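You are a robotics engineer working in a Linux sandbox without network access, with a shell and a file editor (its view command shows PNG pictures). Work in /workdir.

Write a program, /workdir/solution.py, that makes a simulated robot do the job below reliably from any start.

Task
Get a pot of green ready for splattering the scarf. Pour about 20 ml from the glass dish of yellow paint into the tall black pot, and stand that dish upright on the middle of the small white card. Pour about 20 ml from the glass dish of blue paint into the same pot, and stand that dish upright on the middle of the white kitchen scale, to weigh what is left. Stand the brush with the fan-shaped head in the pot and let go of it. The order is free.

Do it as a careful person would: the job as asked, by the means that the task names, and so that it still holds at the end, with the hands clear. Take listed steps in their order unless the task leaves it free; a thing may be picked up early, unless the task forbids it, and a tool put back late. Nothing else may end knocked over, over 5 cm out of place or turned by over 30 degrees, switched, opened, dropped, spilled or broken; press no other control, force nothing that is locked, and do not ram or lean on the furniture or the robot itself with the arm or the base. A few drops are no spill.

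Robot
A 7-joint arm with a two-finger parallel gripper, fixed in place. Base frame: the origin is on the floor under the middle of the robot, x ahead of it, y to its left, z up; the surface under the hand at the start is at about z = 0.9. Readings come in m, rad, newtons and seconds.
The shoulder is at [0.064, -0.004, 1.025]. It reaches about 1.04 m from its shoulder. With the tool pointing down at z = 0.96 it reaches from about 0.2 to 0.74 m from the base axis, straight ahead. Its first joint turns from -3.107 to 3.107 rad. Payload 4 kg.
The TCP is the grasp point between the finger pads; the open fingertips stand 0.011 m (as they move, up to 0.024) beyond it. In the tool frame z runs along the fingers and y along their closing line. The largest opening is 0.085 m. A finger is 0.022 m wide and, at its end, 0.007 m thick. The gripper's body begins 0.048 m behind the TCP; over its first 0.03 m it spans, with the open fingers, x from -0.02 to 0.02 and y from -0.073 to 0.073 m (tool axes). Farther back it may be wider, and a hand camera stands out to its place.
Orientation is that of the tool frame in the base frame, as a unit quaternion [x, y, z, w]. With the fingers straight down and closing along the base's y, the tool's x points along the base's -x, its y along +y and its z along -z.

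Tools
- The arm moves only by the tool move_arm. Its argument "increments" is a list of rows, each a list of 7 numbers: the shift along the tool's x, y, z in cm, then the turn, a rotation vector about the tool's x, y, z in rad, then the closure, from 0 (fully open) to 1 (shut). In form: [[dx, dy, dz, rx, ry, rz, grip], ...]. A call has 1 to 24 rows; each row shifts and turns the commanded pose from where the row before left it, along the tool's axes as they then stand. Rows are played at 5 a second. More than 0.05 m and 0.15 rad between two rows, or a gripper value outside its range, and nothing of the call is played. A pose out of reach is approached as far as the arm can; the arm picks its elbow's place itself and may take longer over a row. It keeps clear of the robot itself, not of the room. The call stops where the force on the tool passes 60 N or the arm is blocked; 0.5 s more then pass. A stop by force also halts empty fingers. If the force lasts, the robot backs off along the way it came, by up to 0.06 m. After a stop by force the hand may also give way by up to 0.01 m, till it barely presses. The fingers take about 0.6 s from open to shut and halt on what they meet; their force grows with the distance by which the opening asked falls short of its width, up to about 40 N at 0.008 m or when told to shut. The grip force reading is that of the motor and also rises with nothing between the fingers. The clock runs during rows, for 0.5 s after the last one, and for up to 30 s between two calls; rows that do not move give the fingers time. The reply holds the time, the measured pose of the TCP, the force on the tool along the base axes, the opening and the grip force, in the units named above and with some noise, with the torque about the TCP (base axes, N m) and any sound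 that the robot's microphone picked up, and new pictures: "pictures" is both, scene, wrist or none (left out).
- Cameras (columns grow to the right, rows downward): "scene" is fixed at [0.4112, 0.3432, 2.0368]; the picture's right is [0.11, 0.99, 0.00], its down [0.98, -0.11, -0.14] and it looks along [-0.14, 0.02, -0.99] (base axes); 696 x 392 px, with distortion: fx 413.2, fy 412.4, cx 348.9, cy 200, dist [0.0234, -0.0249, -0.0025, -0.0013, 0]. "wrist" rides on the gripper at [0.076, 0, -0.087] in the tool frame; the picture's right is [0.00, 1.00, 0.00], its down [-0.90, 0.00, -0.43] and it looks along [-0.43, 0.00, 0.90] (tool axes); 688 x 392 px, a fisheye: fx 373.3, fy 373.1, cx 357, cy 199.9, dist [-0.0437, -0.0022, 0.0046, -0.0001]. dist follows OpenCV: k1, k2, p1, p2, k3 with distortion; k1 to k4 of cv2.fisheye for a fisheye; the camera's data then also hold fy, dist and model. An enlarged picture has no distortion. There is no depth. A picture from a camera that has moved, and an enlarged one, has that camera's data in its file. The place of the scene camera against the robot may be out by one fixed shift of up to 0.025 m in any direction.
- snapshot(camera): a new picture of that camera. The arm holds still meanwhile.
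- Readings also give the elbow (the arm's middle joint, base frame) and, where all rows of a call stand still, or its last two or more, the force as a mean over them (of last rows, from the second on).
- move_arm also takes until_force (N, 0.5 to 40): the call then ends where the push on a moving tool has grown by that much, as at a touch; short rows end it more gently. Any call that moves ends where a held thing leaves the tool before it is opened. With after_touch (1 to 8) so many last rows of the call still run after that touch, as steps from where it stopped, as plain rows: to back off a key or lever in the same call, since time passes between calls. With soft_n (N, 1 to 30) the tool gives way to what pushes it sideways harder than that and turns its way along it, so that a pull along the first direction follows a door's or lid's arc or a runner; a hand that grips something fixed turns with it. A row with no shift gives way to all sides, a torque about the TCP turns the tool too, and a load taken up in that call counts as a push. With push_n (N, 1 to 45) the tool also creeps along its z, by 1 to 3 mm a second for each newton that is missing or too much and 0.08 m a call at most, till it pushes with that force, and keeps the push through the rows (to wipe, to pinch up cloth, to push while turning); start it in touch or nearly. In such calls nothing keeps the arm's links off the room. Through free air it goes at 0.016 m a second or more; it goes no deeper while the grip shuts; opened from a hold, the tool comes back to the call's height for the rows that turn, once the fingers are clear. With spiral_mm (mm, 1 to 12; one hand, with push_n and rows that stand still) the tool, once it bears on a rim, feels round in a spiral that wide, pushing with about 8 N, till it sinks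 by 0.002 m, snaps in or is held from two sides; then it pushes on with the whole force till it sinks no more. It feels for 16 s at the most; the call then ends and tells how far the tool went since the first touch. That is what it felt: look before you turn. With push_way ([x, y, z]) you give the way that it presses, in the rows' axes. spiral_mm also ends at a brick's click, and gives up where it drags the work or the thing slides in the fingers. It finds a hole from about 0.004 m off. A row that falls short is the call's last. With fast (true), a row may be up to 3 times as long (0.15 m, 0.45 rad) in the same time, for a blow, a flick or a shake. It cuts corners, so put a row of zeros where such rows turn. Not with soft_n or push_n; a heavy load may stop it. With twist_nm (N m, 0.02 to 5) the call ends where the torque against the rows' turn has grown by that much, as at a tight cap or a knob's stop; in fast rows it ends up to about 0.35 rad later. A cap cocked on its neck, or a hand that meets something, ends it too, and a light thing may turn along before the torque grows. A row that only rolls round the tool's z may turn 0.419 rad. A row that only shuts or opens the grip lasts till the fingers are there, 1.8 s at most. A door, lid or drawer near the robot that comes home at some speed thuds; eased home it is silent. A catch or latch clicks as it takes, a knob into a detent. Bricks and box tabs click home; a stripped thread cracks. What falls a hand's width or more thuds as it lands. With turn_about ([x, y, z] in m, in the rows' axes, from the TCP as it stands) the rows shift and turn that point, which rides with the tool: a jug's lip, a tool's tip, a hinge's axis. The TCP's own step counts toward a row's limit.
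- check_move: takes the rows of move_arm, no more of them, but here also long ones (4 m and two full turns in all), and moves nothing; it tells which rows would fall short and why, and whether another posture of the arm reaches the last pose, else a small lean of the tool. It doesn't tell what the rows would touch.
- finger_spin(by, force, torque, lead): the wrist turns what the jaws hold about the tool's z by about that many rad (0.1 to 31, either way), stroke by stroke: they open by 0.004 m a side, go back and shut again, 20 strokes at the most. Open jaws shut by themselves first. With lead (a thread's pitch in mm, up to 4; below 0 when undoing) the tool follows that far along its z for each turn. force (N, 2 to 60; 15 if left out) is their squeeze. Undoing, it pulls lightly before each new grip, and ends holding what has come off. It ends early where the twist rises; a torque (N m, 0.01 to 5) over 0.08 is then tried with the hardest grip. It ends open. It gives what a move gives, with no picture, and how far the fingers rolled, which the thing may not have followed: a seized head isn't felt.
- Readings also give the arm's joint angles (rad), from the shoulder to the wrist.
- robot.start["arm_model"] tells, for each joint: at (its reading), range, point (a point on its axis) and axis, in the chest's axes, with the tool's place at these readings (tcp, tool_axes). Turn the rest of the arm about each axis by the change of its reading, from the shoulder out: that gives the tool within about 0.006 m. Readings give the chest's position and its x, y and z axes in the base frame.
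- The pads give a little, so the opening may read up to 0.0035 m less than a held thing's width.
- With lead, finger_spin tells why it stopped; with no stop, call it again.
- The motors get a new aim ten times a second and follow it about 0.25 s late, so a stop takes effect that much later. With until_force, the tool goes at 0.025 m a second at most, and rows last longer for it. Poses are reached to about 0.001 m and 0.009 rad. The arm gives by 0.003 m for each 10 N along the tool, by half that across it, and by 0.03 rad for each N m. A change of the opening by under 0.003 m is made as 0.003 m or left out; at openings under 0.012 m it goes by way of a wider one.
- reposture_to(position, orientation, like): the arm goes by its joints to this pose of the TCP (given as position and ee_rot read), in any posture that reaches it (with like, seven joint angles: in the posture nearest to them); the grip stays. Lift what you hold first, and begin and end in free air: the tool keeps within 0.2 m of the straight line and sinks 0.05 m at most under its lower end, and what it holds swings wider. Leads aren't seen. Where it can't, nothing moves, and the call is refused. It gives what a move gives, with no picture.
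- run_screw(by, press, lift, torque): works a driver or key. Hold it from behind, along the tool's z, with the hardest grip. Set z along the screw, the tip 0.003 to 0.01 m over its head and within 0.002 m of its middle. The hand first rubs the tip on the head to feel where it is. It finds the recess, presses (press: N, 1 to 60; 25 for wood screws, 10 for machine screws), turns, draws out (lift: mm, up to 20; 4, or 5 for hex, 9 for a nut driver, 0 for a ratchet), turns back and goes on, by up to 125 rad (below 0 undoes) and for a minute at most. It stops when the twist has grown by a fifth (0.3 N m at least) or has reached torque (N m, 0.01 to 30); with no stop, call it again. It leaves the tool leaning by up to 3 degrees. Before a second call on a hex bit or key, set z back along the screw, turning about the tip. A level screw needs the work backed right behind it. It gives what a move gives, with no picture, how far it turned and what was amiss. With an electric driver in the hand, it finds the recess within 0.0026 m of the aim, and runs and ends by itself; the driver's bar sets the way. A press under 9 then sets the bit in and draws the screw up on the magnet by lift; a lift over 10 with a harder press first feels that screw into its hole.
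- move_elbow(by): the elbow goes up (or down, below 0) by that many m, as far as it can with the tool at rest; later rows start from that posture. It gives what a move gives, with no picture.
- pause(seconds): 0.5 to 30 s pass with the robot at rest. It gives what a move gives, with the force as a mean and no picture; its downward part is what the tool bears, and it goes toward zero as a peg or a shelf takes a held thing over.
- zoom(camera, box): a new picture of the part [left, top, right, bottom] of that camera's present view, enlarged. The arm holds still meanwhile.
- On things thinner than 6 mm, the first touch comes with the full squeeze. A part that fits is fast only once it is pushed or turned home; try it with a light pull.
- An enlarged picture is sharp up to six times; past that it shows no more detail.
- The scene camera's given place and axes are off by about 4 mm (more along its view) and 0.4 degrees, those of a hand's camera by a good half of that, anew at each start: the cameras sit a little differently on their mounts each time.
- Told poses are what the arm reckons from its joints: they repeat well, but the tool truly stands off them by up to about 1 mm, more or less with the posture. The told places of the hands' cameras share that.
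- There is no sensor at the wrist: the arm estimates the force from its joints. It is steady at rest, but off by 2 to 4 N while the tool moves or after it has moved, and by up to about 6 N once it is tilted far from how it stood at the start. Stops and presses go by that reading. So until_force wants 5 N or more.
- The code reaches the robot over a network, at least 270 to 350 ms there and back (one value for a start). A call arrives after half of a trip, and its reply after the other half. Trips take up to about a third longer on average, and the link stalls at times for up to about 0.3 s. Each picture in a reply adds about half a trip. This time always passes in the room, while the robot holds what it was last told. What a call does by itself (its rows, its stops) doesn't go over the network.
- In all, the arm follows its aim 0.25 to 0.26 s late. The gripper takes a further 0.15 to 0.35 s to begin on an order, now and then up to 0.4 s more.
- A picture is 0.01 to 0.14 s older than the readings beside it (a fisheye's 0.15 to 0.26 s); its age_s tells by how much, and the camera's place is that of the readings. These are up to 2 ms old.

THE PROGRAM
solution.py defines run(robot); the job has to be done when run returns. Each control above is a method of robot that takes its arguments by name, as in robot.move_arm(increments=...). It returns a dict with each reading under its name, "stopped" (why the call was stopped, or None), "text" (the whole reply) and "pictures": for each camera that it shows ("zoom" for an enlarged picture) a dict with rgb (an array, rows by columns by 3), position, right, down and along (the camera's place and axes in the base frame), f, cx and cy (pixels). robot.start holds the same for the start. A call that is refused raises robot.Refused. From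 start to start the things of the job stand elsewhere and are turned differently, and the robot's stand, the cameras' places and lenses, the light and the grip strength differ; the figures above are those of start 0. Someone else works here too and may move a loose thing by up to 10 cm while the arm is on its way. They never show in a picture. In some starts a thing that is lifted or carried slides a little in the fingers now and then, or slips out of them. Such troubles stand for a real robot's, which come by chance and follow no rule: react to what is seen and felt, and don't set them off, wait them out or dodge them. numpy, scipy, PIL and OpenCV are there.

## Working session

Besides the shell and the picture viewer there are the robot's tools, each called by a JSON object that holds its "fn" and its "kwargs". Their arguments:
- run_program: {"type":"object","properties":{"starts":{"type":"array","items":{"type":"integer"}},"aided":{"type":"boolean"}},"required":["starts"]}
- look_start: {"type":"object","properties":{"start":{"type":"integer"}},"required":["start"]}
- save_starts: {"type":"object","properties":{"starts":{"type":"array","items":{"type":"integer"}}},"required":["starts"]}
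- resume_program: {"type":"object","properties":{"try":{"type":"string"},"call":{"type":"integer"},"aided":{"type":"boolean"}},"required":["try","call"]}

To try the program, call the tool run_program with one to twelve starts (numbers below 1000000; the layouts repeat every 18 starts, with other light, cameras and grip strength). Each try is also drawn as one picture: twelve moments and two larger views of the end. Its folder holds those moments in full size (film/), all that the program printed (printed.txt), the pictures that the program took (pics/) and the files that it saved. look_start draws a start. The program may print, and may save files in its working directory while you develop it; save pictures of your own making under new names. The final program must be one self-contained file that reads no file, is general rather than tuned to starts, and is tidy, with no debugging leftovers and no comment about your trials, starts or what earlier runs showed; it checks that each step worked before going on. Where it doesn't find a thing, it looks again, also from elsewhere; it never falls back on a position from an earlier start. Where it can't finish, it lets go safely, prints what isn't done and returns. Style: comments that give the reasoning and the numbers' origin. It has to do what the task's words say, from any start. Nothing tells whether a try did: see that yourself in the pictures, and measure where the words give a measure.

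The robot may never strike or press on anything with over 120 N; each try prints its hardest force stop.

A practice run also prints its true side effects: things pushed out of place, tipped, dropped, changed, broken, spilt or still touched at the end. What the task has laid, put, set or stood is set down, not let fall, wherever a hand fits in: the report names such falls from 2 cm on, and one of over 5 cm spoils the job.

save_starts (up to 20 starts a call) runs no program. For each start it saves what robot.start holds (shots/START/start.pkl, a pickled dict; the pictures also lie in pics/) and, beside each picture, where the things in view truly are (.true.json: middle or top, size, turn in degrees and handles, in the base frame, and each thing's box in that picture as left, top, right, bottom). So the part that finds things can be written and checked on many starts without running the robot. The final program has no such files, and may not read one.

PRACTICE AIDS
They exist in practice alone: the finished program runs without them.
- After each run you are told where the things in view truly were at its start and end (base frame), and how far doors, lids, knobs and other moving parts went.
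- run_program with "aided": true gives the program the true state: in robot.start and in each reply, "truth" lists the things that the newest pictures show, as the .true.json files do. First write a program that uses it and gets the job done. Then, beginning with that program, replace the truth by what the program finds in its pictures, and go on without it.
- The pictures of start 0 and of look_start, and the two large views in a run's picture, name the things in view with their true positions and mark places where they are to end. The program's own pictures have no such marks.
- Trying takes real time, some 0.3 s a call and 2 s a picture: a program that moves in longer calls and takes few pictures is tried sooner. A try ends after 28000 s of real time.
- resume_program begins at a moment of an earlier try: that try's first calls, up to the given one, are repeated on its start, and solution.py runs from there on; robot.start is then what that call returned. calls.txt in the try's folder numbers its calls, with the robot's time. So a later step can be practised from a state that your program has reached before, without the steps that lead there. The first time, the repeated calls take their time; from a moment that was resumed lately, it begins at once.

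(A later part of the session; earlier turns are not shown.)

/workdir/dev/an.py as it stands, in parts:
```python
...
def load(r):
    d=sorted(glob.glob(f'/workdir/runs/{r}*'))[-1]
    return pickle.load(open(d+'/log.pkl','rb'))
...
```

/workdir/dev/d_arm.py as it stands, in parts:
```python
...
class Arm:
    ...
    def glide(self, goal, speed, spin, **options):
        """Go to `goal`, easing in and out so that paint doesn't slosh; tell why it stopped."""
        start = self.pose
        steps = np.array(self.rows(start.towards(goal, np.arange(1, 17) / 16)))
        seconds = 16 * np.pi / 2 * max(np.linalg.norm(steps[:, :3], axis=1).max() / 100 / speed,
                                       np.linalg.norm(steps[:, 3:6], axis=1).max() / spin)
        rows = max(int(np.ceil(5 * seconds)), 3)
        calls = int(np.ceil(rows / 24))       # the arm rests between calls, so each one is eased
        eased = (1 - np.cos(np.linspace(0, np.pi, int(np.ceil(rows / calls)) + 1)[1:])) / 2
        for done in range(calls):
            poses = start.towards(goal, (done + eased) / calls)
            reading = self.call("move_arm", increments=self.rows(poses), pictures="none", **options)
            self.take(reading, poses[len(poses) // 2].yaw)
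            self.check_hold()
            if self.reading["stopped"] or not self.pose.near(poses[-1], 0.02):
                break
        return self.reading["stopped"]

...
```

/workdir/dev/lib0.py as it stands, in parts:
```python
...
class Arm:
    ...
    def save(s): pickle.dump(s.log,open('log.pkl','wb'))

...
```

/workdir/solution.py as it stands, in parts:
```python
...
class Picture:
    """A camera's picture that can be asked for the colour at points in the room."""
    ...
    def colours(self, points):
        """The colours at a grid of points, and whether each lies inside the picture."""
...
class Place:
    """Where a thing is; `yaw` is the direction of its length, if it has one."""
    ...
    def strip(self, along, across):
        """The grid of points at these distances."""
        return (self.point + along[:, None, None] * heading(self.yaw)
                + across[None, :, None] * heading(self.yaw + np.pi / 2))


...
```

View /workdir/runs/021_start202/film.png

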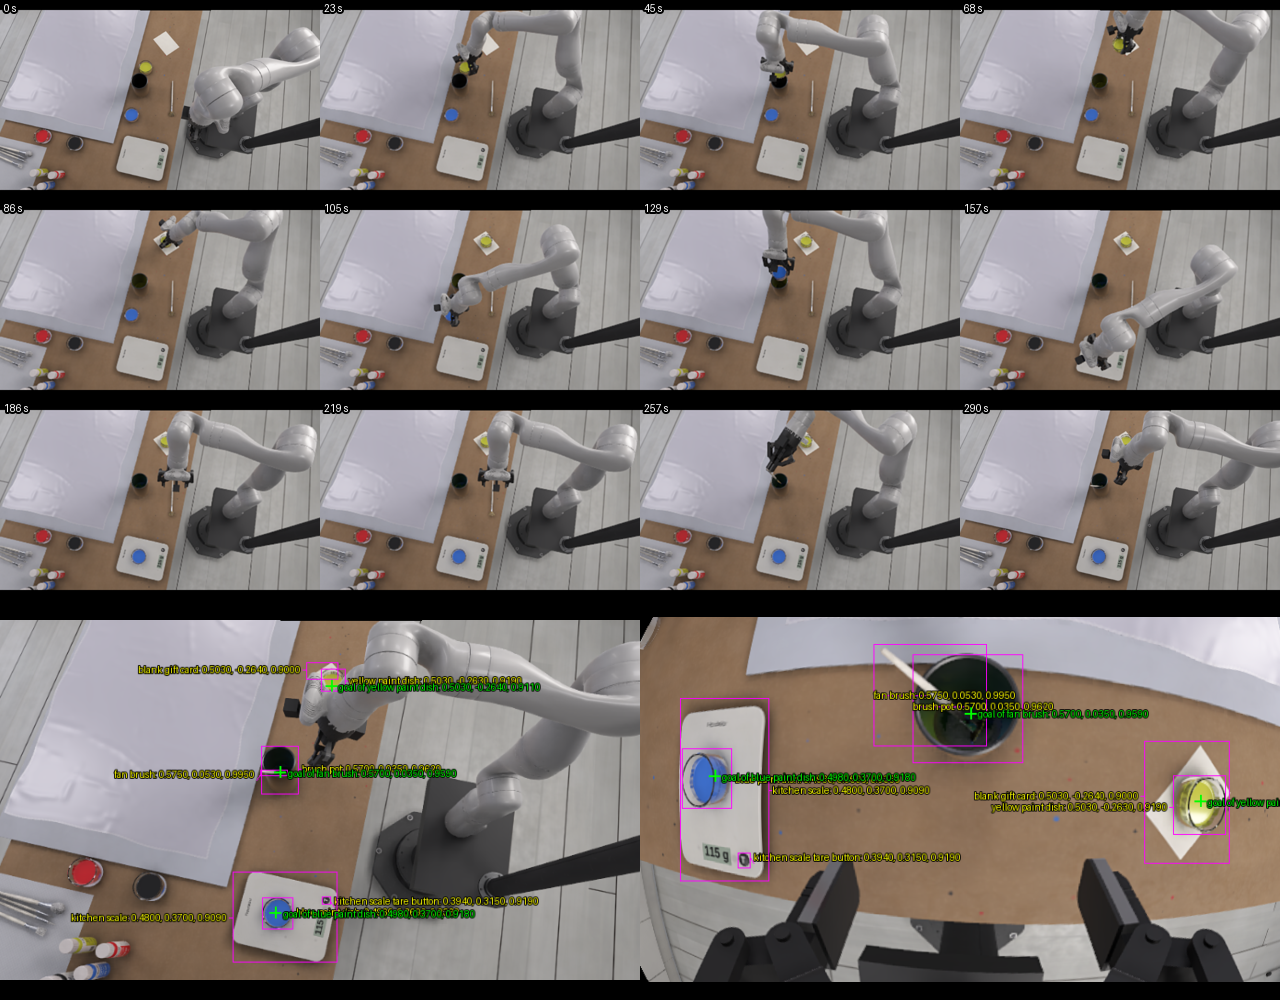

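{"fn": "run_program", "kwargs": {"starts": [209,210,211,212,213,214,215,216,217]}}

```text
start 209: the program ran to its end; ended at 261 s after 120 calls; force stops 0; side effects: none; picture: runs/022_start209/film.png
truly, at the start (base frame, m): yellow paint dish middle [0.532, 0.251, 0.918], turned 141.0 degrees; brush pot middle [0.418, 0.381, 0.962], turned 172.0 degrees; blank gift card middle [0.568, 0.012, 0.9], turned -14.0 degrees; blue paint dish middle [0.276, 0.448, 0.918], turned -66.0 degrees; kitchen scale pan top [0.126, 0.578, 0.918], turned -45.0 degrees; fan brush middle [0.329, 0.22, 0.904], turned 128.0 degrees; kitchen scale tare button middle [0.091, 0.466, 0.919], slid to -0.0 (shut 0.0, open 0.002)
truly, at the end (base frame, m): yellow paint dish middle [0.569, 0.013, 0.919], turned 112.0 degrees; brush pot middle [0.418, 0.381, 0.962], turned 172.0 degrees; blank gift card middle [0.568, 0.012, 0.9], turned -14.0 degrees; blue paint dish middle [0.125, 0.581, 0.936], turned -51.0 degrees; kitchen scale pan top [0.126, 0.578, 0.918], turned -45.0 degrees; fan brush middle [0.414, 0.399, 0.996], turned -73.0 degrees; kitchen scale tare button middle [0.091, 0.466, 0.919], slid to -0.0 (shut 0.0, open 0.002); kitchen scale middle [0.113, 0.566, 0.909], turned -45.0 degrees
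truly, parts that move: kitchen scale tare button slides from 0 (shut) to 2 (open) mm: -0 at the start, -0 to -0 on the way, -0 at the end
By its level, about 21 ml of the yellow is poured; the dish stands 1 mm from the middle of the card.
By its level, about 19 ml of the blue is poured; the dish stands 3 mm from the middle of the scale.
The brush stands in the pot.

start 210: the program ran to its end; ended at 322 s after 144 calls; force stops 0; side effects: none; picture: runs/022_start210/film.png
truly, at the start (base frame, m): yellow paint dish middle [0.621, -0.104, 0.918], turned -4.0 degrees; brush pot middle [0.549, -0.01, 0.962], turned -86.0 degrees; blank gift card middle [0.586, -0.432, 0.9], turned -19.0 degrees; blue paint dish middle [0.56, 0.133, 0.918], turned -174.0 degrees; kitchen scale pan top [0.548, 0.32, 0.918], turned -90.0 degrees; fan brush middle [0.463, -0.154, 0.904], turned 158.0 degrees; kitchen scale tare button middle [0.444, 0.265, 0.919], slid to -0.0 (shut 0.0, open 0.002); kitchen scale middle [0.53, 0.32, 0.909], turned -90.0 degrees
truly, at the end (base frame, m): yellow paint dish middle [0.588, -0.431, 0.919], turned -114.0 degrees; brush pot middle [0.549, -0.01, 0.962], turned -86.0 degrees; blank gift card middle [0.586, -0.432, 0.9], turned -19.0 degrees; blue paint dish middle [0.549, 0.322, 0.936], turned -131.0 degrees; kitchen scale pan top [0.548, 0.32, 0.918], turned -90.0 degrees; fan brush middle [0.557, 0.006, 0.995], turned -121.0 degrees; kitchen scale tare button middle [0.444, 0.265, 0.919], slid to -0.0 (shut 0.0, open 0.002); kitchen scale middle [0.53, 0.32, 0.909], turned -90.0 degrees
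truly, parts that move: kitchen scale tare button slides from 0 (shut) to 2 (open) mm: -0 at the start, -0 to -0 on the way, -0 at the end
By its level, about 24 ml of the yellow is poured; the dish stands 3 mm from the middle of the card.
Trouble: the blue dish had slid in the fingers.
By its level, about 22 ml of the blue is poured; the dish stands 2 mm from the middle of the scale.
The brush stands in the pot.

start 211: the program ran to its end; ended at 267 s after 123 calls; force stops 0; side effects: none; picture: runs/022_start211/film.png
truly, at the start (base frame, m): yellow paint dish middle [0.542, 0.364, 0.918], turned -128.0 degrees; brush pot middle [0.427, 0.44, 0.962], turned -119.0 degrees; blank gift card middle [0.749, 0.091, 0.9], turned 32.0 degrees; blue paint dish middle [0.354, 0.528, 0.918], turned 116.0 degrees; kitchen scale pan top [0.161, 0.614, 0.918], turned -45.0 degrees; fan brush middle [0.364, 0.257, 0.904], turned 167.0 degrees
truly, at the end (base frame, m): yellow paint dish middle [0.748, 0.09, 0.919], turned 172.0 degrees; brush pot middle [0.427, 0.44, 0.962], turned -119.0 degrees; blank gift card middle [0.749, 0.091, 0.9], turned 32.0 degrees; blue paint dish middle [0.162, 0.613, 0.936], turned -165.0 degrees; kitchen scale pan top [0.161, 0.614, 0.918], turned -45.0 degrees; fan brush middle [0.422, 0.457, 0.994], turned -69.0 degrees; kitchen scale tare button middle [0.127, 0.501, 0.919], slid to -0.0 (shut 0.0, open 0.002); kitchen scale middle [0.148, 0.601, 0.909], turned -45.0 degrees
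truly, parts that move: kitchen scale tare button slides from 0 (shut) to 2 (open) mm: -0 at the start, -0 to -0 on the way, -0 at the end
By its level, about 21 ml of the yellow is poured; the dish stands 1 mm from the middle of the card.
By its level, about 16 ml of the blue is poured; the dish stands 1 mm from the middle of the scale.
The brush stands in the pot.

start 212: the program ran to its end; ended at 311 s after 140 calls; force stops 0; side effects: none; picture: runs/022_start212/film.png
truly, at the start (base frame, m): yellow paint dish middle [0.554, 0.316, 0.918], turned 179.0 degrees; brush pot middle [0.471, 0.41, 0.962], turned -14.0 degrees; blank gift card middle [0.661, 0.205, 0.9], turned 157.0 degrees; blue paint dish middle [0.288, 0.483, 0.918], turned 53.0 degrees; kitchen scale pan top [0.161, 0.614, 0.918], turned -45.0 degrees; fan brush middle [0.478, 0.141, 0.904], turned 163.0 degrees
truly, at the end (base frame, m): yellow paint dish middle [0.66, 0.202, 0.919], turned 124.0 degrees; brush pot middle [0.471, 0.41, 0.962], turned -14.0 degrees; blank gift card middle [0.661, 0.205, 0.9], turned 157.0 degrees; blue paint dish middle [0.163, 0.612, 0.936], turned 68.0 degrees; kitchen scale pan top [0.161, 0.614, 0.918], turned -45.0 degrees; fan brush middle [0.469, 0.425, 0.993], turned -75.0 degrees; kitchen scale tare button middle [0.126, 0.501, 0.919], slid to -0.0 (shut 0.0, open 0.002); kitchen scale middle [0.148, 0.601, 0.909], turned -45.0 degrees
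truly, parts that move: kitchen scale tare button slides from 0 (shut) to 2 (open) mm: -0 at the start, -0 to -0 on the way, -0 at the end
By its level, about 19 ml of the yellow is poured; the dish stands 2 mm from the middle of the card.
By its level, about 20 ml of the blue is poured; the dish stands 2 mm from the middle of the scale.
The brush stands in the pot.

start 213: the program ran to its end; ended at 263 s after 124 calls; force stops 0; side effects: none; picture: runs/022_start213/film.png
truly, at the start (base frame, m): yellow paint dish middle [0.559, 0.228, 0.918], turned -56.0 degrees; brush pot middle [0.484, 0.343, 0.962], turned -67.0 degrees; blank gift card middle [0.656, 0.143, 0.9], turned -61.0 degrees; blue paint dish middle [0.307, 0.473, 0.918], turned -173.0 degrees; kitchen scale pan top [0.196, 0.578, 0.918], turned -45.0 degrees; fan brush middle [0.379, 0.267, 0.904], turned -21.0 degrees; kitchen scale tare button middle [0.162, 0.466, 0.919], slid to -0.0 (shut 0.0, open 0.002); kitchen scale middle [0.184, 0.566, 0.909], turned -45.0 degrees
truly, at the end (base frame, m): yellow paint dish middle [0.659, 0.143, 0.919], turned -89.0 degrees; brush pot middle [0.484, 0.343, 0.962], turned -67.0 degrees; blank gift card middle [0.656, 0.143, 0.9], turned -61.0 degrees; blue paint dish middle [0.197, 0.58, 0.936], turned 161.0 degrees; kitchen scale pan top [0.196, 0.578, 0.918], turned -45.0 degrees; fan brush middle [0.484, 0.361, 0.994], turned -81.0 degrees; kitchen scale tare button middle [0.162, 0.466, 0.919], slid to -0.0 (shut 0.0, open 0.002); kitchen scale middle [0.184, 0.566, 0.909], turned -45.0 degrees
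truly, parts that move: kitchen scale tare button slides from 0 (shut) to 2 (open) mm: -0 at the start, -0 to -0 on the way, -0 at the end
By its level, about 22 ml of the yellow is poured; the dish stands 3 mm from the middle of the card.
By its level, about 21 ml of the blue is poured; the dish stands 2 mm from the middle of the scale.
The brush stands in the pot.

start 214: the program ran to its end; ended at 272 s after 122 calls; force stops 0; side effects: none; picture: runs/022_start214/film.png
truly, at the start (base frame, m): yellow paint dish middle [0.543, 0.309, 0.918], turned 15.0 degrees; brush pot middle [0.421, 0.445, 0.962], turned -53.0 degrees; blank gift card middle [0.586, 0.09, 0.9], turned -2.0 degrees; blue paint dish middle [0.346, 0.54, 0.918], turned 148.0 degrees; kitchen scale pan top [0.161, 0.614, 0.918], turned -45.0 degrees; fan brush middle [0.294, 0.369, 0.904], turned -61.0 degrees; kitchen scale tare button middle [0.126, 0.501, 0.919], slid to -0.0 (shut 0.0, open 0.002); kitchen scale middle [0.148, 0.601, 0.909], turned -45.0 degrees
truly, at the end (base frame, m): yellow paint dish middle [0.587, 0.091, 0.919], turned -8.0 degrees; brush pot middle [0.421, 0.445, 0.962], turned -53.0 degrees; blank gift card middle [0.586, 0.09, 0.9], turned -2.0 degrees; blue paint dish middle [0.162, 0.615, 0.936], turned -134.0 degrees; kitchen scale pan top [0.161, 0.614, 0.918], turned -45.0 degrees; fan brush middle [0.412, 0.459, 0.993], turned -68.0 degrees; kitchen scale tare button middle [0.126, 0.501, 0.919], slid to -0.0 (shut 0.0, open 0.002); kitchen scale middle [0.148, 0.601, 0.909], turned -45.0 degrees
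truly, parts that move: kitchen scale tare button slides from 0 (shut) to 2 (open) mm: -0 at the start, -0 to -0 on the way, -0 at the end
By its level, about 22 ml of the yellow is poured; the dish stands 1 mm from the middle of the card.
By its level, about 20 ml of the blue is poured; the dish stands 1 mm from the middle of the scale.
The brush stands in the pot.

start 215: the program ran to its end; ended at 279 s after 123 calls; force stops 0; side effects: none; picture: runs/022_start215/film.png
truly, at the start (base frame, m): yellow paint dish middle [0.511, 0.288, 0.918], turned 52.0 degrees; brush pot middle [0.4, 0.413, 0.962], turned -61.0 degrees; blank gift card middle [0.597, 0.097, 0.9], turned -126.0 degrees; blue paint dish middle [0.294, 0.535, 0.918], turned -170.0 degrees; kitchen scale pan top [0.126, 0.578, 0.918], turned -45.0 degrees; fan brush middle [0.268, 0.308, 0.904], turned -74.0 degrees
truly, at the end (base frame, m): yellow paint dish middle [0.598, 0.098, 0.919], turned 28.0 degrees; brush pot middle [0.4, 0.413, 0.962], turned -61.0 degrees; blank gift card middle [0.597, 0.097, 0.9], turned -126.0 degrees; blue paint dish middle [0.124, 0.579, 0.936], turned 167.0 degrees; kitchen scale pan top [0.126, 0.578, 0.918], turned -45.0 degrees; fan brush middle [0.393, 0.43, 0.995], turned -69.0 degrees; kitchen scale tare button middle [0.091, 0.466, 0.919], slid to -0.0 (shut 0.0, open 0.002); kitchen scale middle [0.113, 0.566, 0.909], turned -45.0 degrees
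truly, parts that move: kitchen scale tare button slides from 0 (shut) to 2 (open) mm: -0 at the start, -0 to -0 on the way, -0 at the end
By its level, about 19 ml of the yellow is poured; the dish stands 2 mm from the middle of the card.
By its level, about 15 ml of the blue is poured; the dish stands 2 mm from the middle of the scale.
The brush stands in the pot.

start 216: the program ran to its end; ended at 272 s after 122 calls; force stops 0; side effects: none; picture: runs/022_start216/film.png
truly, at the start (base frame, m): yellow paint dish middle [0.492, 0.355, 0.918], turned -130.0 degrees; brush pot middle [0.321, 0.43, 0.962], turned 74.0 degrees; blank gift card middle [0.552, 0.095, 0.9], turned -148.0 degrees; blue paint dish middle [0.266, 0.525, 0.918], turned 41.0 degrees; kitchen scale pan top [0.09, 0.614, 0.918], turned -45.0 degrees; fan brush middle [0.325, 0.243, 0.904], turned -59.0 degrees; kitchen scale tare button middle [0.056, 0.501, 0.919], slid to -0.0 (shut 0.0, open 0.002); kitchen scale middle [0.078, 0.601, 0.909], turned -45.0 degrees
truly, at the end (base frame, m): yellow paint dish middle [0.555, 0.098, 0.919], turned -158.0 degrees; brush pot middle [0.321, 0.43, 0.962], turned 74.0 degrees; blank gift card middle [0.552, 0.095, 0.9], turned -148.0 degrees; blue paint dish middle [0.087, 0.616, 0.936], turned 140.0 degrees; kitchen scale pan top [0.09, 0.614, 0.918], turned -45.0 degrees; fan brush middle [0.311, 0.445, 0.994], turned -57.0 degrees; kitchen scale tare button middle [0.056, 0.501, 0.919], slid to -0.0 (shut 0.0, open 0.002); kitchen scale middle [0.078, 0.601, 0.909], turned -45.0 degrees
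truly, parts that move: kitchen scale tare button slides from 0 (shut) to 2 (open) mm: -0 at the start, -0 to -0 on the way, -0 at the end
By its level, about 21 ml of the yellow is poured; the dish stands 5 mm from the middle of the card.
By its level, about 17 ml of the blue is poured; the dish stands 4 mm from the middle of the scale.
The brush stands in the pot.

start 217: the program ran to its end; ended at 259 s after 121 calls; force stops 0; side effects: none; picture: runs/022_start217/film.png
truly, at the start (base frame, m): yellow paint dish middle [0.555, 0.278, 0.918], turned -167.0 degrees; brush pot middle [0.463, 0.363, 0.962], turned 138.0 degrees; blank gift card middle [0.641, -0.053, 0.9], turned 149.0 degrees; blue paint dish middle [0.314, 0.429, 0.918], turned 154.0 degrees; kitchen scale pan top [0.161, 0.543, 0.918], turned -45.0 degrees; fan brush middle [0.281, 0.328, 0.904], turned 127.0 degrees
truly, at the end (base frame, m): yellow paint dish middle [0.643, -0.057, 0.919], turned 118.0 degrees; brush pot middle [0.463, 0.363, 0.962], turned 138.0 degrees; blank gift card middle [0.641, -0.053, 0.9], turned 149.0 degrees; blue paint dish middle [0.163, 0.546, 0.936], turned 174.0 degrees; kitchen scale pan top [0.161, 0.543, 0.918], turned -45.0 degrees; fan brush middle [0.463, 0.38, 0.994], turned -78.0 degrees; kitchen scale tare button middle [0.126, 0.431, 0.919], slid to -0.0 (shut 0.0, open 0.002); kitchen scale middle [0.148, 0.53, 0.909], turned -45.0 degrees
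truly, parts that move: kitchen scale tare button slides from 0 (shut) to 2 (open) mm: -0 at the start, -0 to -0 on the way, -0 at the end
By its level, about 21 ml of the yellow is poured; the dish stands 4 mm from the middle of the card.
By its level, about 22 ml of the blue is poured; the dish stands 5 mm from the middle of the scale.
The brush stands in the pot.
```

```bash
cd /workdir; cat runs/021_start200/pics/106_wrist.json | head -c 700; echo; ls runs/021_start200/film; python3 - <<'E'
import sys,glob,json,re,os
import numpy as np, cv2
from PIL import Image, ImageDraw
sys.path.insert(0,'/workdir')
import solution as S
tiles=[]
for d in sorted(glob.glob('runs/02[12]_start2??')):
    fs=sorted(glob.glob(d+'/pics/*.png'))
    # the wrist picture after the last zoom shows the scale
    iz=max(i for i,f in enumerate(fs) if 'zoom' in f)
    f=fs[iz+1]
    im=Image.open(f).convert('RGB')
    j=json.load(open(f[:-4]+'.json'))
    cam=j.get('camera',j)
    p=S.Picture.__new__(S.Picture); p.data=dict(cam); p.data.setdefault('f',cam.get('fx')); p.rgb=np.asarray(im,np.float32); p.eye=np.asarray(cam['position'],float)
    s=int(d[-3:])
    tiles.append((s,f,p))
import pickle
pan={200:(.126,.578,45),201:(.09,.614,45),202:(.498,.37,0),203:(.126,.508,45),204:(.448,.37,0),205:(.161,.543,45),206:(.126,.578,45),207:(.161,.543,45),208:(.09,.543,45),209:(.126,.578,45),210:(.548,.32,0),211:(.161,.614,45),212:(.161,.614,45),213:(.196,.578,45),214:(.161,.614,45),215:(.126,.578,45),216:(.09,.614,45),217:(.161,.543,45)}
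W=Image.new('RGB',(6*230,3*290))
for k,(s,f,p) in enumerate(tiles):
    x,y,a=pan[s]
    pl=S.Place([x,y,0.918],np.radians(a))
    pts=pl.strip(np.linspace(0.09,-0.135,290),np.linspace(0.09,-0.09,230))
    rgb,_=p.colours(pts)
    t=Image.fromarray(rgb.clip(0,255).astype('uint8')); ImageDraw.Draw(t).text((14,14),str(s),fill=(255,0,0))
    W.paste(t,(230*(k%6),290*(k//6)))
W.save('m.png')
# end views
W=Image.new('RGB',(4*400,5*228))
for k,d in enumerate(sorted(glob.glob('runs/02[12]_start2??'))):
    im=Image.open(sorted(glob.glob(d+'/pics/*wrist.png'))[-1]).convert('RGB').resize((400,228),Image.LANCZOS)
    ImageDraw.Draw(im).text((4,4),d[-3:],fill=(255,0,0))
    W.paste(im,(400*(k%4),228*(k//4)))
W.save('m2.png')
E
rm -rf __pycache__
```

```text
{"position": [0.1035, 0.5029, 1.2763], "right": [0.9966, -0.0825, 0.0014], "down": [-0.0822, -0.9915, 0.1009], "along": [-0.0069, -0.1007, -0.9949], "f": 373.3, "cx": 357.0, "cy": 199.9, "fy": 373.1, "dist": [-0.0437, -0.0022, 0.0046, -0.0001], "model": "fisheye", "age_s": 0.216}
00_0s.png
01_24s.png
02_41s.png
03_63s.png
04_82s.png
05_104s.png
06_119s.png
07_142s.png
08_172s.png
09_208s.png
10_232s.png
11_274s.png
```

View /workdir/m.png

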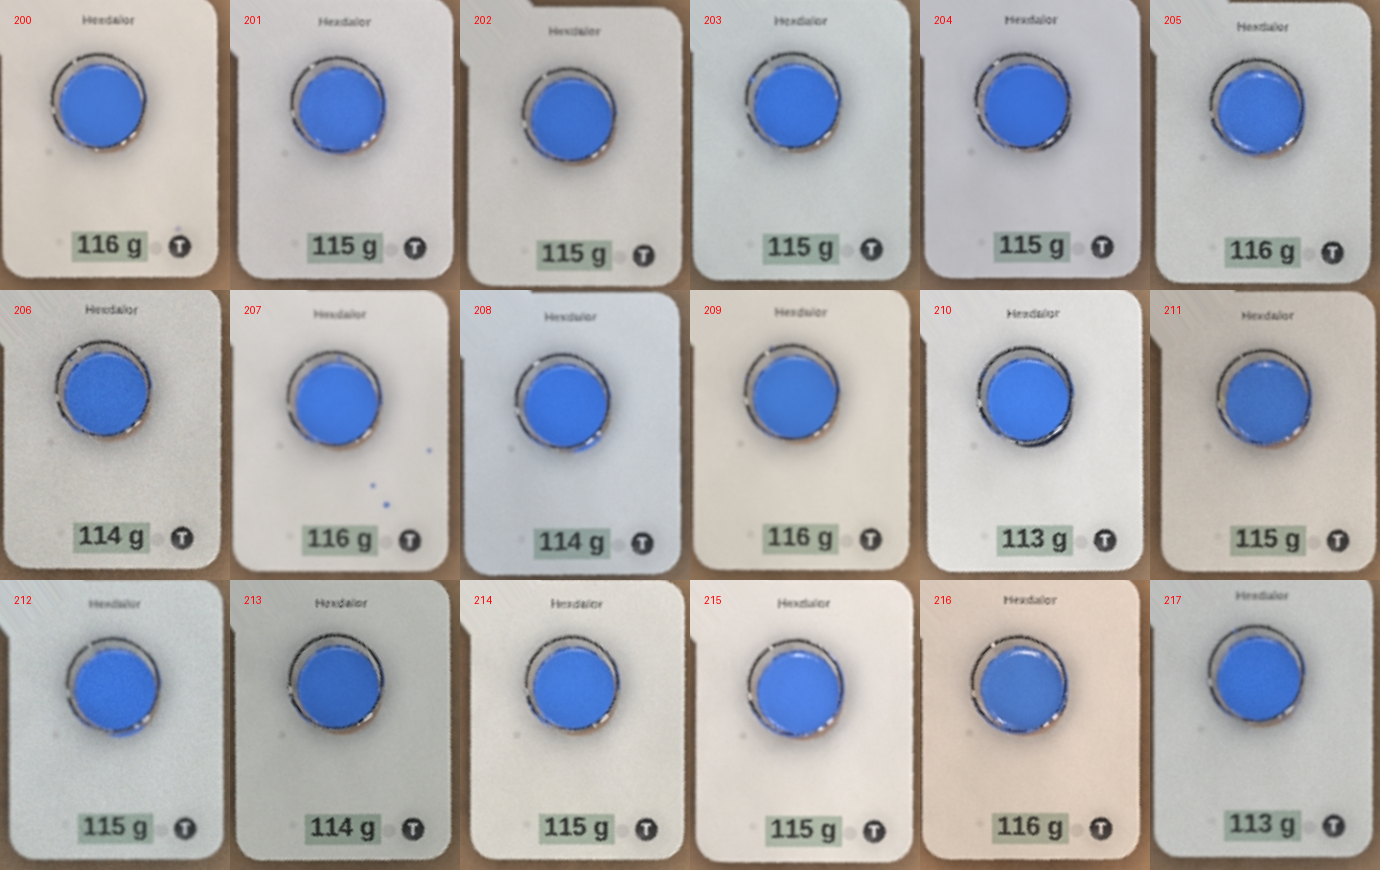

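View /workdir/m2.png

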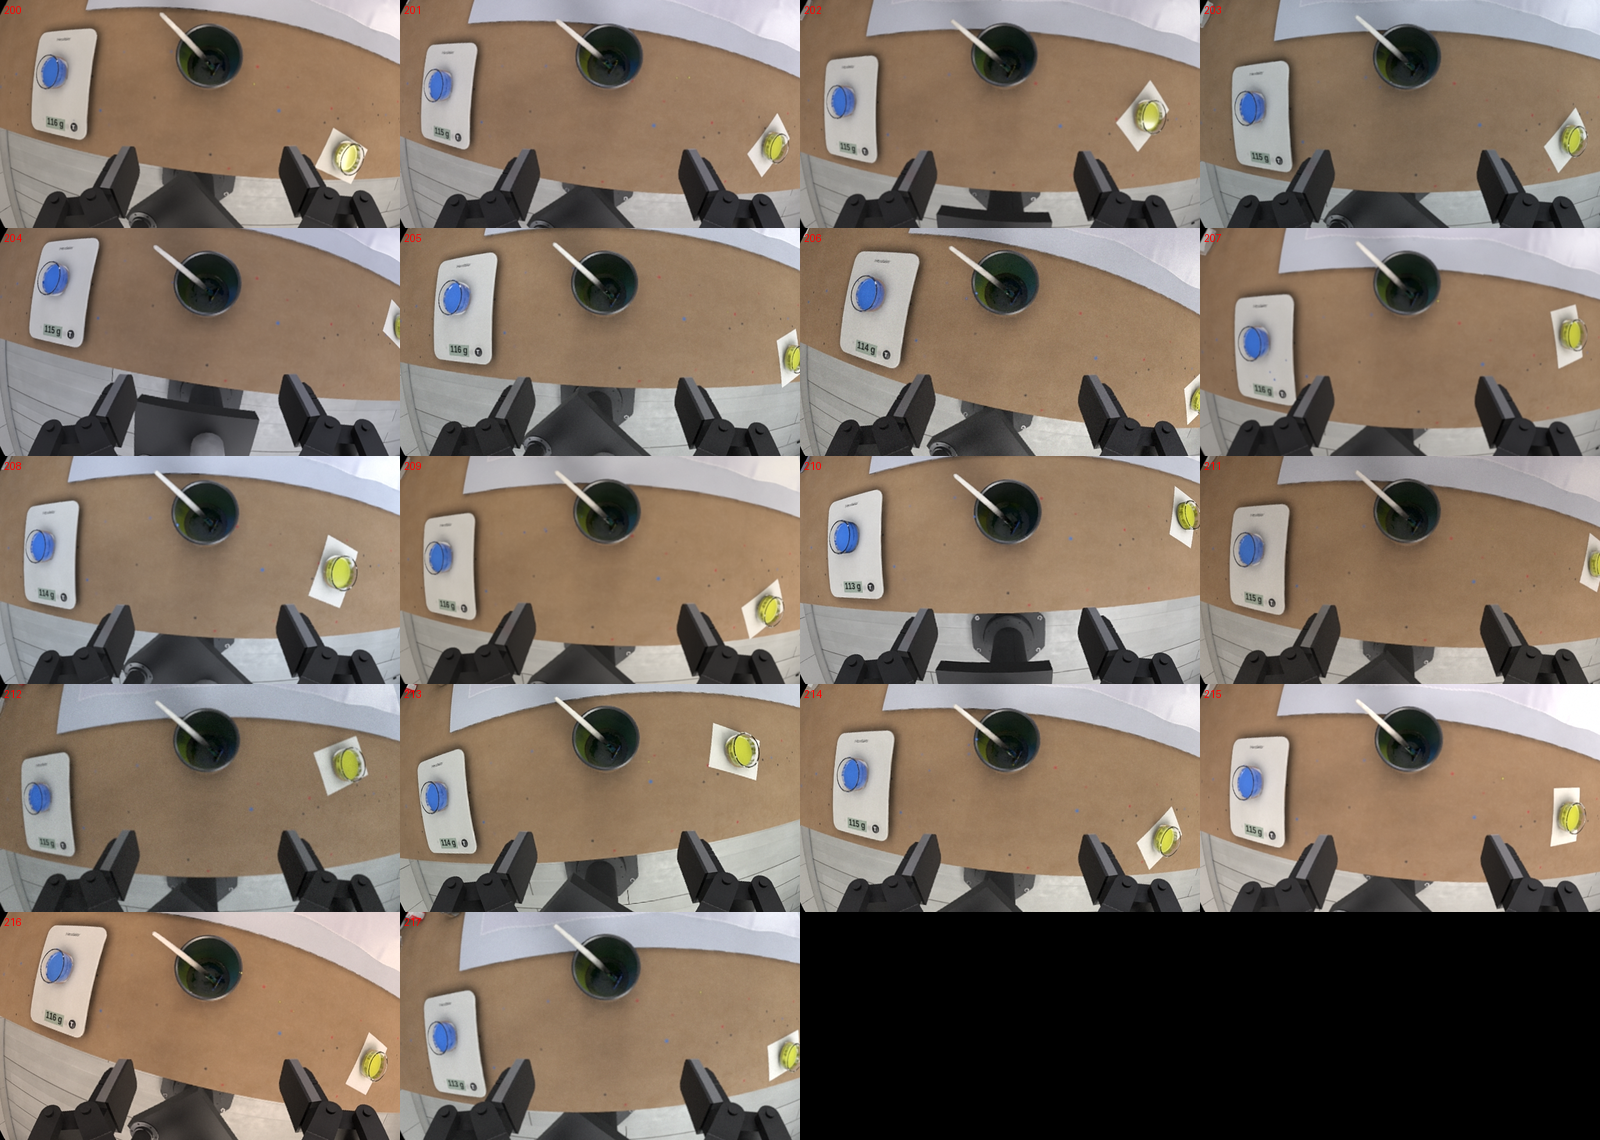

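```bash
cd /workdir; for s in 021_start202 021_start204 021_start208 021_start203; do echo == $s; sed -n 84,125p runs/$s/calls.txt | tr '\n' ';' | sed 's/ s / /g'; echo; ls runs/$s/pics | grep png | tail -16 | tr '\n' ' '; echo; done; for s in 022_start210 022_start212; do echo == $s; cat runs/$s/calls.txt | tr '\n' ';' | sed 's/ s / /g;s/move_arm/m/g'; echo; ls runs/$s/pics | grep png | tr '\n' ' '; echo; done
python3 - <<'E'
import glob
from PIL import Image, ImageDraw
W=Image.new('RGB',(5*344,4*196))
for r,d in enumerate(['021_start202','021_start204','021_start208','021_start203']):
    fs=sorted(glob.glob('runs/'+d+'/pics/*.png'))
    iz=max(i for i,f in enumerate(fs) if 'zoom' in f)
    for c,f in enumerate(fs[iz+3:iz+8]):
        im=Image.open(f).convert('RGB').resize((344,196),Image.LANCZOS)
        ImageDraw.Draw(im).text((20,4),d[-3:]+' '+f.split('/')[-1],fill=(255,0,0))
        W.paste(im,(344*c,196*r))
W.save('m.png')
E
```

```text
== 021_start202
84 179.8 move_arm;85 180.2 snapshot;86 181.4 check_move;87 186.2 move_arm;88 186.6 snapshot;89 189.0 move_arm;90 191.6 move_arm;91 191.9 snapshot;92 195.3 move_arm;93 197.1 move_arm;94 198.5 move_arm;95 200.6 move_arm;96 202.7 move_arm;97 203.0 check_move;98 205.6 move_arm;99 207.7 move_arm;100 212.5 move_arm;101 212.8 snapshot;102 214.2 check_move;103 219.0 move_arm;104 219.3 snapshot;105 221.8 move_arm;106 224.2 move_arm;107 224.6 snapshot;108 228.0 move_arm;109 229.8 move_arm;110 231.2 move_arm;111 233.1 move_arm;112 238.2 move_arm;113 243.3 move_arm;114 243.6 snapshot;115 244.1 check_move;116 247.5 move_arm;117 250.9 move_arm;118 255.2 move_arm;119 256.7 move_arm;120 259.5 move_arm;121 262.9 move_arm;122 265.0 move_arm;123 267.0 move_arm;124 267.3 snapshot;125 269.4 move_arm;
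089_wrist.png 090_zoom.png 095_wrist.png 101_zoom.png 104_wrist.png 105_wrist.png 108_wrist.png 112_wrist.png 115_wrist.png 127_wrist.png 131_wrist.png 134_wrist.png 142_wrist.png 154_wrist.png 167_wrist.png 168_wrist.png 
== 021_start204
84 183.7 snapshot;85 184.7 snapshot;86 189.3 move_arm;87 189.6 snapshot;88 190.9 check_move;89 196.6 move_arm;90 197.0 snapshot;91 198.9 move_arm;92 201.3 move_arm;93 201.5 snapshot;94 205.1 move_arm;95 206.7 move_arm;96 208.1 move_arm;97 210.1 move_arm;98 214.5 move_arm;99 214.9 check_move;100 216.3 move_arm;101 218.5 move_arm;102 224.2 move_arm;103 224.5 snapshot;104 226.8 move_arm;105 227.2 snapshot;106 228.4 check_move;107 231.8 move_arm;108 235.2 move_arm;109 235.5 snapshot;110 237.5 move_arm;111 240.0 move_arm;112 240.3 snapshot;113 243.8 move_arm;114 245.6 move_arm;115 247.0 move_arm;116 248.8 move_arm;117 254.0 move_arm;118 258.5 move_arm;119 258.8 snapshot;120 259.3 check_move;121 262.7 move_arm;122 266.1 move_arm;123 270.5 move_arm;124 272.0 move_arm;125 274.8 move_arm;
094_zoom.png 098_wrist.png 104_zoom.png 108_wrist.png 109_wrist.png 111_wrist.png 115_wrist.png 119_wrist.png 130_wrist.png 133_wrist.png 137_wrist.png 141_wrist.png 149_wrist.png 160_wrist.png 173_wrist.png 174_wrist.png 
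== 021_start208
84 183.6 move_arm;85 191.6 reposture_to;86 192.0 snapshot;87 193.4 check_move;88 197.7 move_arm;89 198.1 snapshot;90 200.5 move_arm;91 202.9 move_arm;92 203.3 snapshot;93 207.0 move_arm;94 208.8 move_arm;95 210.2 move_arm;96 212.3 move_arm;97 214.9 move_arm;98 215.3 check_move;99 217.5 move_arm;100 219.8 move_arm;101 224.0 move_arm;102 224.4 snapshot;103 225.8 check_move;104 230.1 move_arm;105 230.5 snapshot;106 232.8 move_arm;107 235.3 move_arm;108 235.6 snapshot;109 239.3 move_arm;110 241.1 move_arm;111 242.6 move_arm;112 244.4 move_arm;113 249.7 move_arm;114 254.1 move_arm;115 254.5 snapshot;116 255.1 check_move;117 258.7 move_arm;118 262.2 move_arm;119 266.5 move_arm;120 267.9 move_arm;121 270.8 move_arm;122 274.4 move_arm;123 276.9 move_arm;124 278.6 move_arm;125 279.0 snapshot;
090_wrist.png 091_zoom.png 095_wrist.png 101_zoom.png 106_wrist.png 107_wrist.png 111_wrist.png 114_wrist.png 118_wrist.png 129_wrist.png 133_wrist.png 136_wrist.png 144_wrist.png 156_wrist.png 169_wrist.png 170_wrist.png 
== 021_start203
84 182.7 move_arm;85 183.0 snapshot;86 184.5 check_move;87 187.5 move_arm;88 187.8 snapshot;89 190.1 move_arm;90 192.5 move_arm;91 192.8 snapshot;92 193.3 check_move;93 196.2 move_arm;94 198.2 move_arm;95 201.4 move_arm;96 201.7 snapshot;97 204.4 move_arm;98 204.7 snapshot;99 206.1 check_move;100 209.9 move_arm;101 210.2 snapshot;102 212.5 move_arm;103 214.9 move_arm;104 215.2 snapshot;105 218.8 move_arm;106 220.5 move_arm;107 221.9 move_arm;108 223.9 move_arm;109 229.2 move_arm;110 233.4 move_arm;111 233.7 snapshot;112 234.2 check_move;113 237.7 move_arm;114 241.2 move_arm;115 245.4 move_arm;116 246.8 move_arm;117 249.6 move_arm;118 253.0 move_arm;119 255.7 move_arm;120 257.4 move_arm;121 257.7 snapshot;122 259.9 move_arm;123 261.7 pause;124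 264.0 move_arm;125 265.4 move_arm;
091_zoom.png 095_wrist.png 101_zoom.png 105_wrist.png 106_wrist.png 108_wrist.png 112_wrist.png 115_wrist.png 121_wrist.png 123_wrist.png 127_wrist.png 130_wrist.png 138_wrist.png 150_wrist.png 163_wrist.png 164_wrist.png 
== 022_start210
1 11.9 reposture_to;2 13.3 m;3 13.7 snapshot;4 14.4 check_move;5 18.9 m;6 21.1 m;7 21.5 snapshot;8 23.1 m;9 26.2 m;10 26.6 zoom;11 29.2 m;12 34.2 m;13 34.6 zoom;14 38.7 m;15 39.1 snapshot;16 39.8 check_move;17 44.5 m;18 44.8 zoom;19 45.5 snapshot;20 47.2 m;21 50.9 m;22 54.5 m;23 60.3 pause;24 65.8 m;25 69.7 pause;26 70.0 zoom;27 74.0 m;28 77.6 m;29 78.0 snapshot;30 79.5 zoom;31 80.3 check_move;32 82.1 m;33 84.4 m;34 84.8 snapshot;35 88.9 m;36 91.5 m;37 93.9 m;38 95.8 m;39 96.1 zoom;40 98.5 m;41 100.7 m;42 101.0 snapshot;43 102.5 snapshot;44 107.7 m;45 108.1 snapshot;46 109.4 check_move;47 111.5 m;48 113.8 m;49 114.2 snapshot;50 115.8 m;51 118.9 m;52 119.2 zoom;53 121.3 m;54 126.4 m;55 126.8 zoom;56 128.6 m;57 130.2 m;58 132.2 m;59 136.1 m;60 138.9 m;61 140.9 m;62 142.7 m;63 144.8 m;64 145.1 check_move;65 146.6 m;66 148.8 m;67 149.2 snapshot;68 150.4 check_move;69 152.5 m;70 154.8 m;71 155.2 snapshot;72 156.8 m;73 159.9 m;74 160.3 zoom;75 162.7 m;76 167.7 m;77 168.1 zoom;78 170.9 m;79 171.2 snapshot;80 171.8 check_move;81 176.6 m;82 177.1 zoom;83 177.8 snapshot;84 179.5 m;85 185.2 m;86 191.0 pause;87 196.0 m;88 199.9 pause;89 200.2 zoom;90 204.1 m;91 204.4 snapshot;92 205.6 zoom;93 206.2 check_move;94 208.4 m;95 210.4 m;96 210.8 snapshot;97 214.9 m;98 217.7 m;99 220.1 m;100 221.9 m;101 222.2 zoom;102 224.5 m;103 226.5 m;104 227.0 snapshot;105 228.2 snapshot;106 232.8 m;107 233.2 snapshot;108 234.8 check_move;109 239.7 m;110 244.5 m;111 244.9 snapshot;112 247.8 m;113 250.4 m;114 250.8 snapshot;115 254.5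 m;116 256.4 m;117 257.8 m;118 259.7 m;119 265.0 m;120 269.3 m;121 273.5 m;122 273.9 snapshot;123 274.6 check_move;124 278.0 m;125 281.5 m;126 285.7 m;127 287.2 m;128 290.1 m;129 293.8 m;130 296.4 m;131 298.1 m;132 298.5 snapshot;133 300.7 m;134 302.6 pause;135 304.9 m;136 306.4 m;137 306.8 check_move;138 308.3 m;139 309.7 m;140 313.4 m;141 316.9 m;142 320.4 m;143 320.8 snapshot;144 321.4 snapshot;
000_scene.png 000_wrist.png 004_wrist.png 009_wrist.png 013_zoom.png 017_zoom.png 019_wrist.png 023_zoom.png 025_wrist.png 035_zoom.png 039_wrist.png 040_zoom.png 045_wrist.png 052_zoom.png 056_wrist.png 057_wrist.png 060_wrist.png 065_wrist.png 068_zoom.png 072_zoom.png 087_wrist.png 092_wrist.png 095_zoom.png 099_zoom.png 101_wrist.png 105_zoom.png 106_wrist.png 114_zoom.png 116_wrist.png 117_zoom.png 122_wrist.png 128_zoom.png 131_wrist.png 132_wrist.png 135_wrist.png 139_wrist.png 143_wrist.png 152_wrist.png 164_wrist.png 176_wrist.png 177_wrist.png 
== 022_start212
1 13.0 reposture_to;2 13.4 snapshot;3 15.1 m;4 15.5 snapshot;5 19.0 m;6 19.3 snapshot;7 20.5 check_move;8 24.3 m;9 26.6 m;10 26.9 snapshot;11 28.6 m;12 31.7 m;13 32.0 zoom;14 34.7 m;15 39.8 m;16 40.1 zoom;17 42.7 m;18 43.2 snapshot;19 44.6 check_move;20 49.3 m;21 49.6 zoom;22 50.3 snapshot;23 52.2 m;24 55.9 m;25 59.5 m;26 65.4 pause;27 70.7 m;28 74.6 pause;29 75.0 zoom;30 75.6 snapshot;31 80.6 m;32 84.4 m;33 84.8 snapshot;34 88.3 m;35 88.7 snapshot;36 89.9 zoom;37 90.5 check_move;38 92.8 m;39 95.1 m;40 95.4 snapshot;41 99.5 m;42 102.5 m;43 104.6 m;44 106.5 m;45 106.9 zoom;46 109.2 m;47 111.3 m;48 114.2 reposture_to;49 114.5 snapshot;50 116.2 snapshot;51 120.5 m;52 120.9 snapshot;53 122.2 check_move;54 124.0 m;55 126.3 m;56 126.7 snapshot;57 128.4 m;58 131.5 m;59 132.1 zoom;60 134.2 m;61 139.3 m;62 139.6 zoom;63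 142.5 m;64 142.9 snapshot;65 143.6 check_move;66 148.5 m;67 148.9 zoom;68 149.6 snapshot;69 151.2 m;70 156.9 m;71 162.8 pause;72 167.7 m;73 171.6 pause;74 171.9 zoom;75 176.1 m;76 176.5 snapshot;77 177.4 zoom;78 178.1 check_move;79 180.3 m;80 182.3 m;81 182.7 snapshot;82 186.8 m;83 189.7 m;84 191.9 m;85 193.7 m;86 194.1 zoom;87 196.4 m;88 198.5 m;89 198.9 snapshot;90 199.9 snapshot;91 201.9 m;92 204.0 reposture_to;93 204.4 snapshot;94 205.3 snapshot;95 209.8 m;96 213.2 m;97 213.6 snapshot;98 214.9 snapshot;99 219.5 m;100 219.8 snapshot;101 221.3 snapshot;102 225.0 m;103 225.4 snapshot;104 226.9 check_move;105 231.0 m;106 235.2 m;107 235.5 snapshot;108 238.0 m;109 240.4 m;110 240.8 snapshot;111 244.6 m;112 246.6 m;113 248.1 m;114 250.1 m;115 255.4 m;116 258.8 m;117 262.3 m;118 262.7 snapshot;119 263.3 check_move;120 266.8 m;121 270.2 m;122 274.5 m;123 276.3 m;124 279.2 m;125 282.8 m;126 285.6 m;127 287.5 m;128 287.8 snapshot;129 290.1 m;130 291.9 pause;131 294.2 m;132 295.7 m;133 296.0 check_move;134 297.5 m;135 299.3 m;136 302.9 m;137 306.4 m;138 309.9 m;139 310.3 snapshot;140 310.9 snapshot;
000_scene.png 000_wrist.png 003_scene.png 005_wrist.png 008_wrist.png 013_wrist.png 017_zoom.png 021_zoom.png 023_wrist.png 027_zoom.png 028_wrist.png 038_zoom.png 039_scene.png 043_wrist.png 045_wrist.png 046_zoom.png 052_wrist.png 058_zoom.png 063_wrist.png 064_wrist.png 067_wrist.png 072_wrist.png 076_zoom.png 080_zoom.png 082_wrist.png 086_zoom.png 087_wrist.png 095_zoom.png 097_wrist.png 098_zoom.png 103_wrist.png 109_zoom.png 112_wrist.png 113_wrist.png 117_wrist.png 118_scene.png 121_wrist.png 122_scene.png 124_wrist.png 125_scene.png 127_wrist.png 132_wrist.png 135_wrist.png 145_wrist.png 156_wrist.png 169_wrist.png 170_wrist.png 
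```

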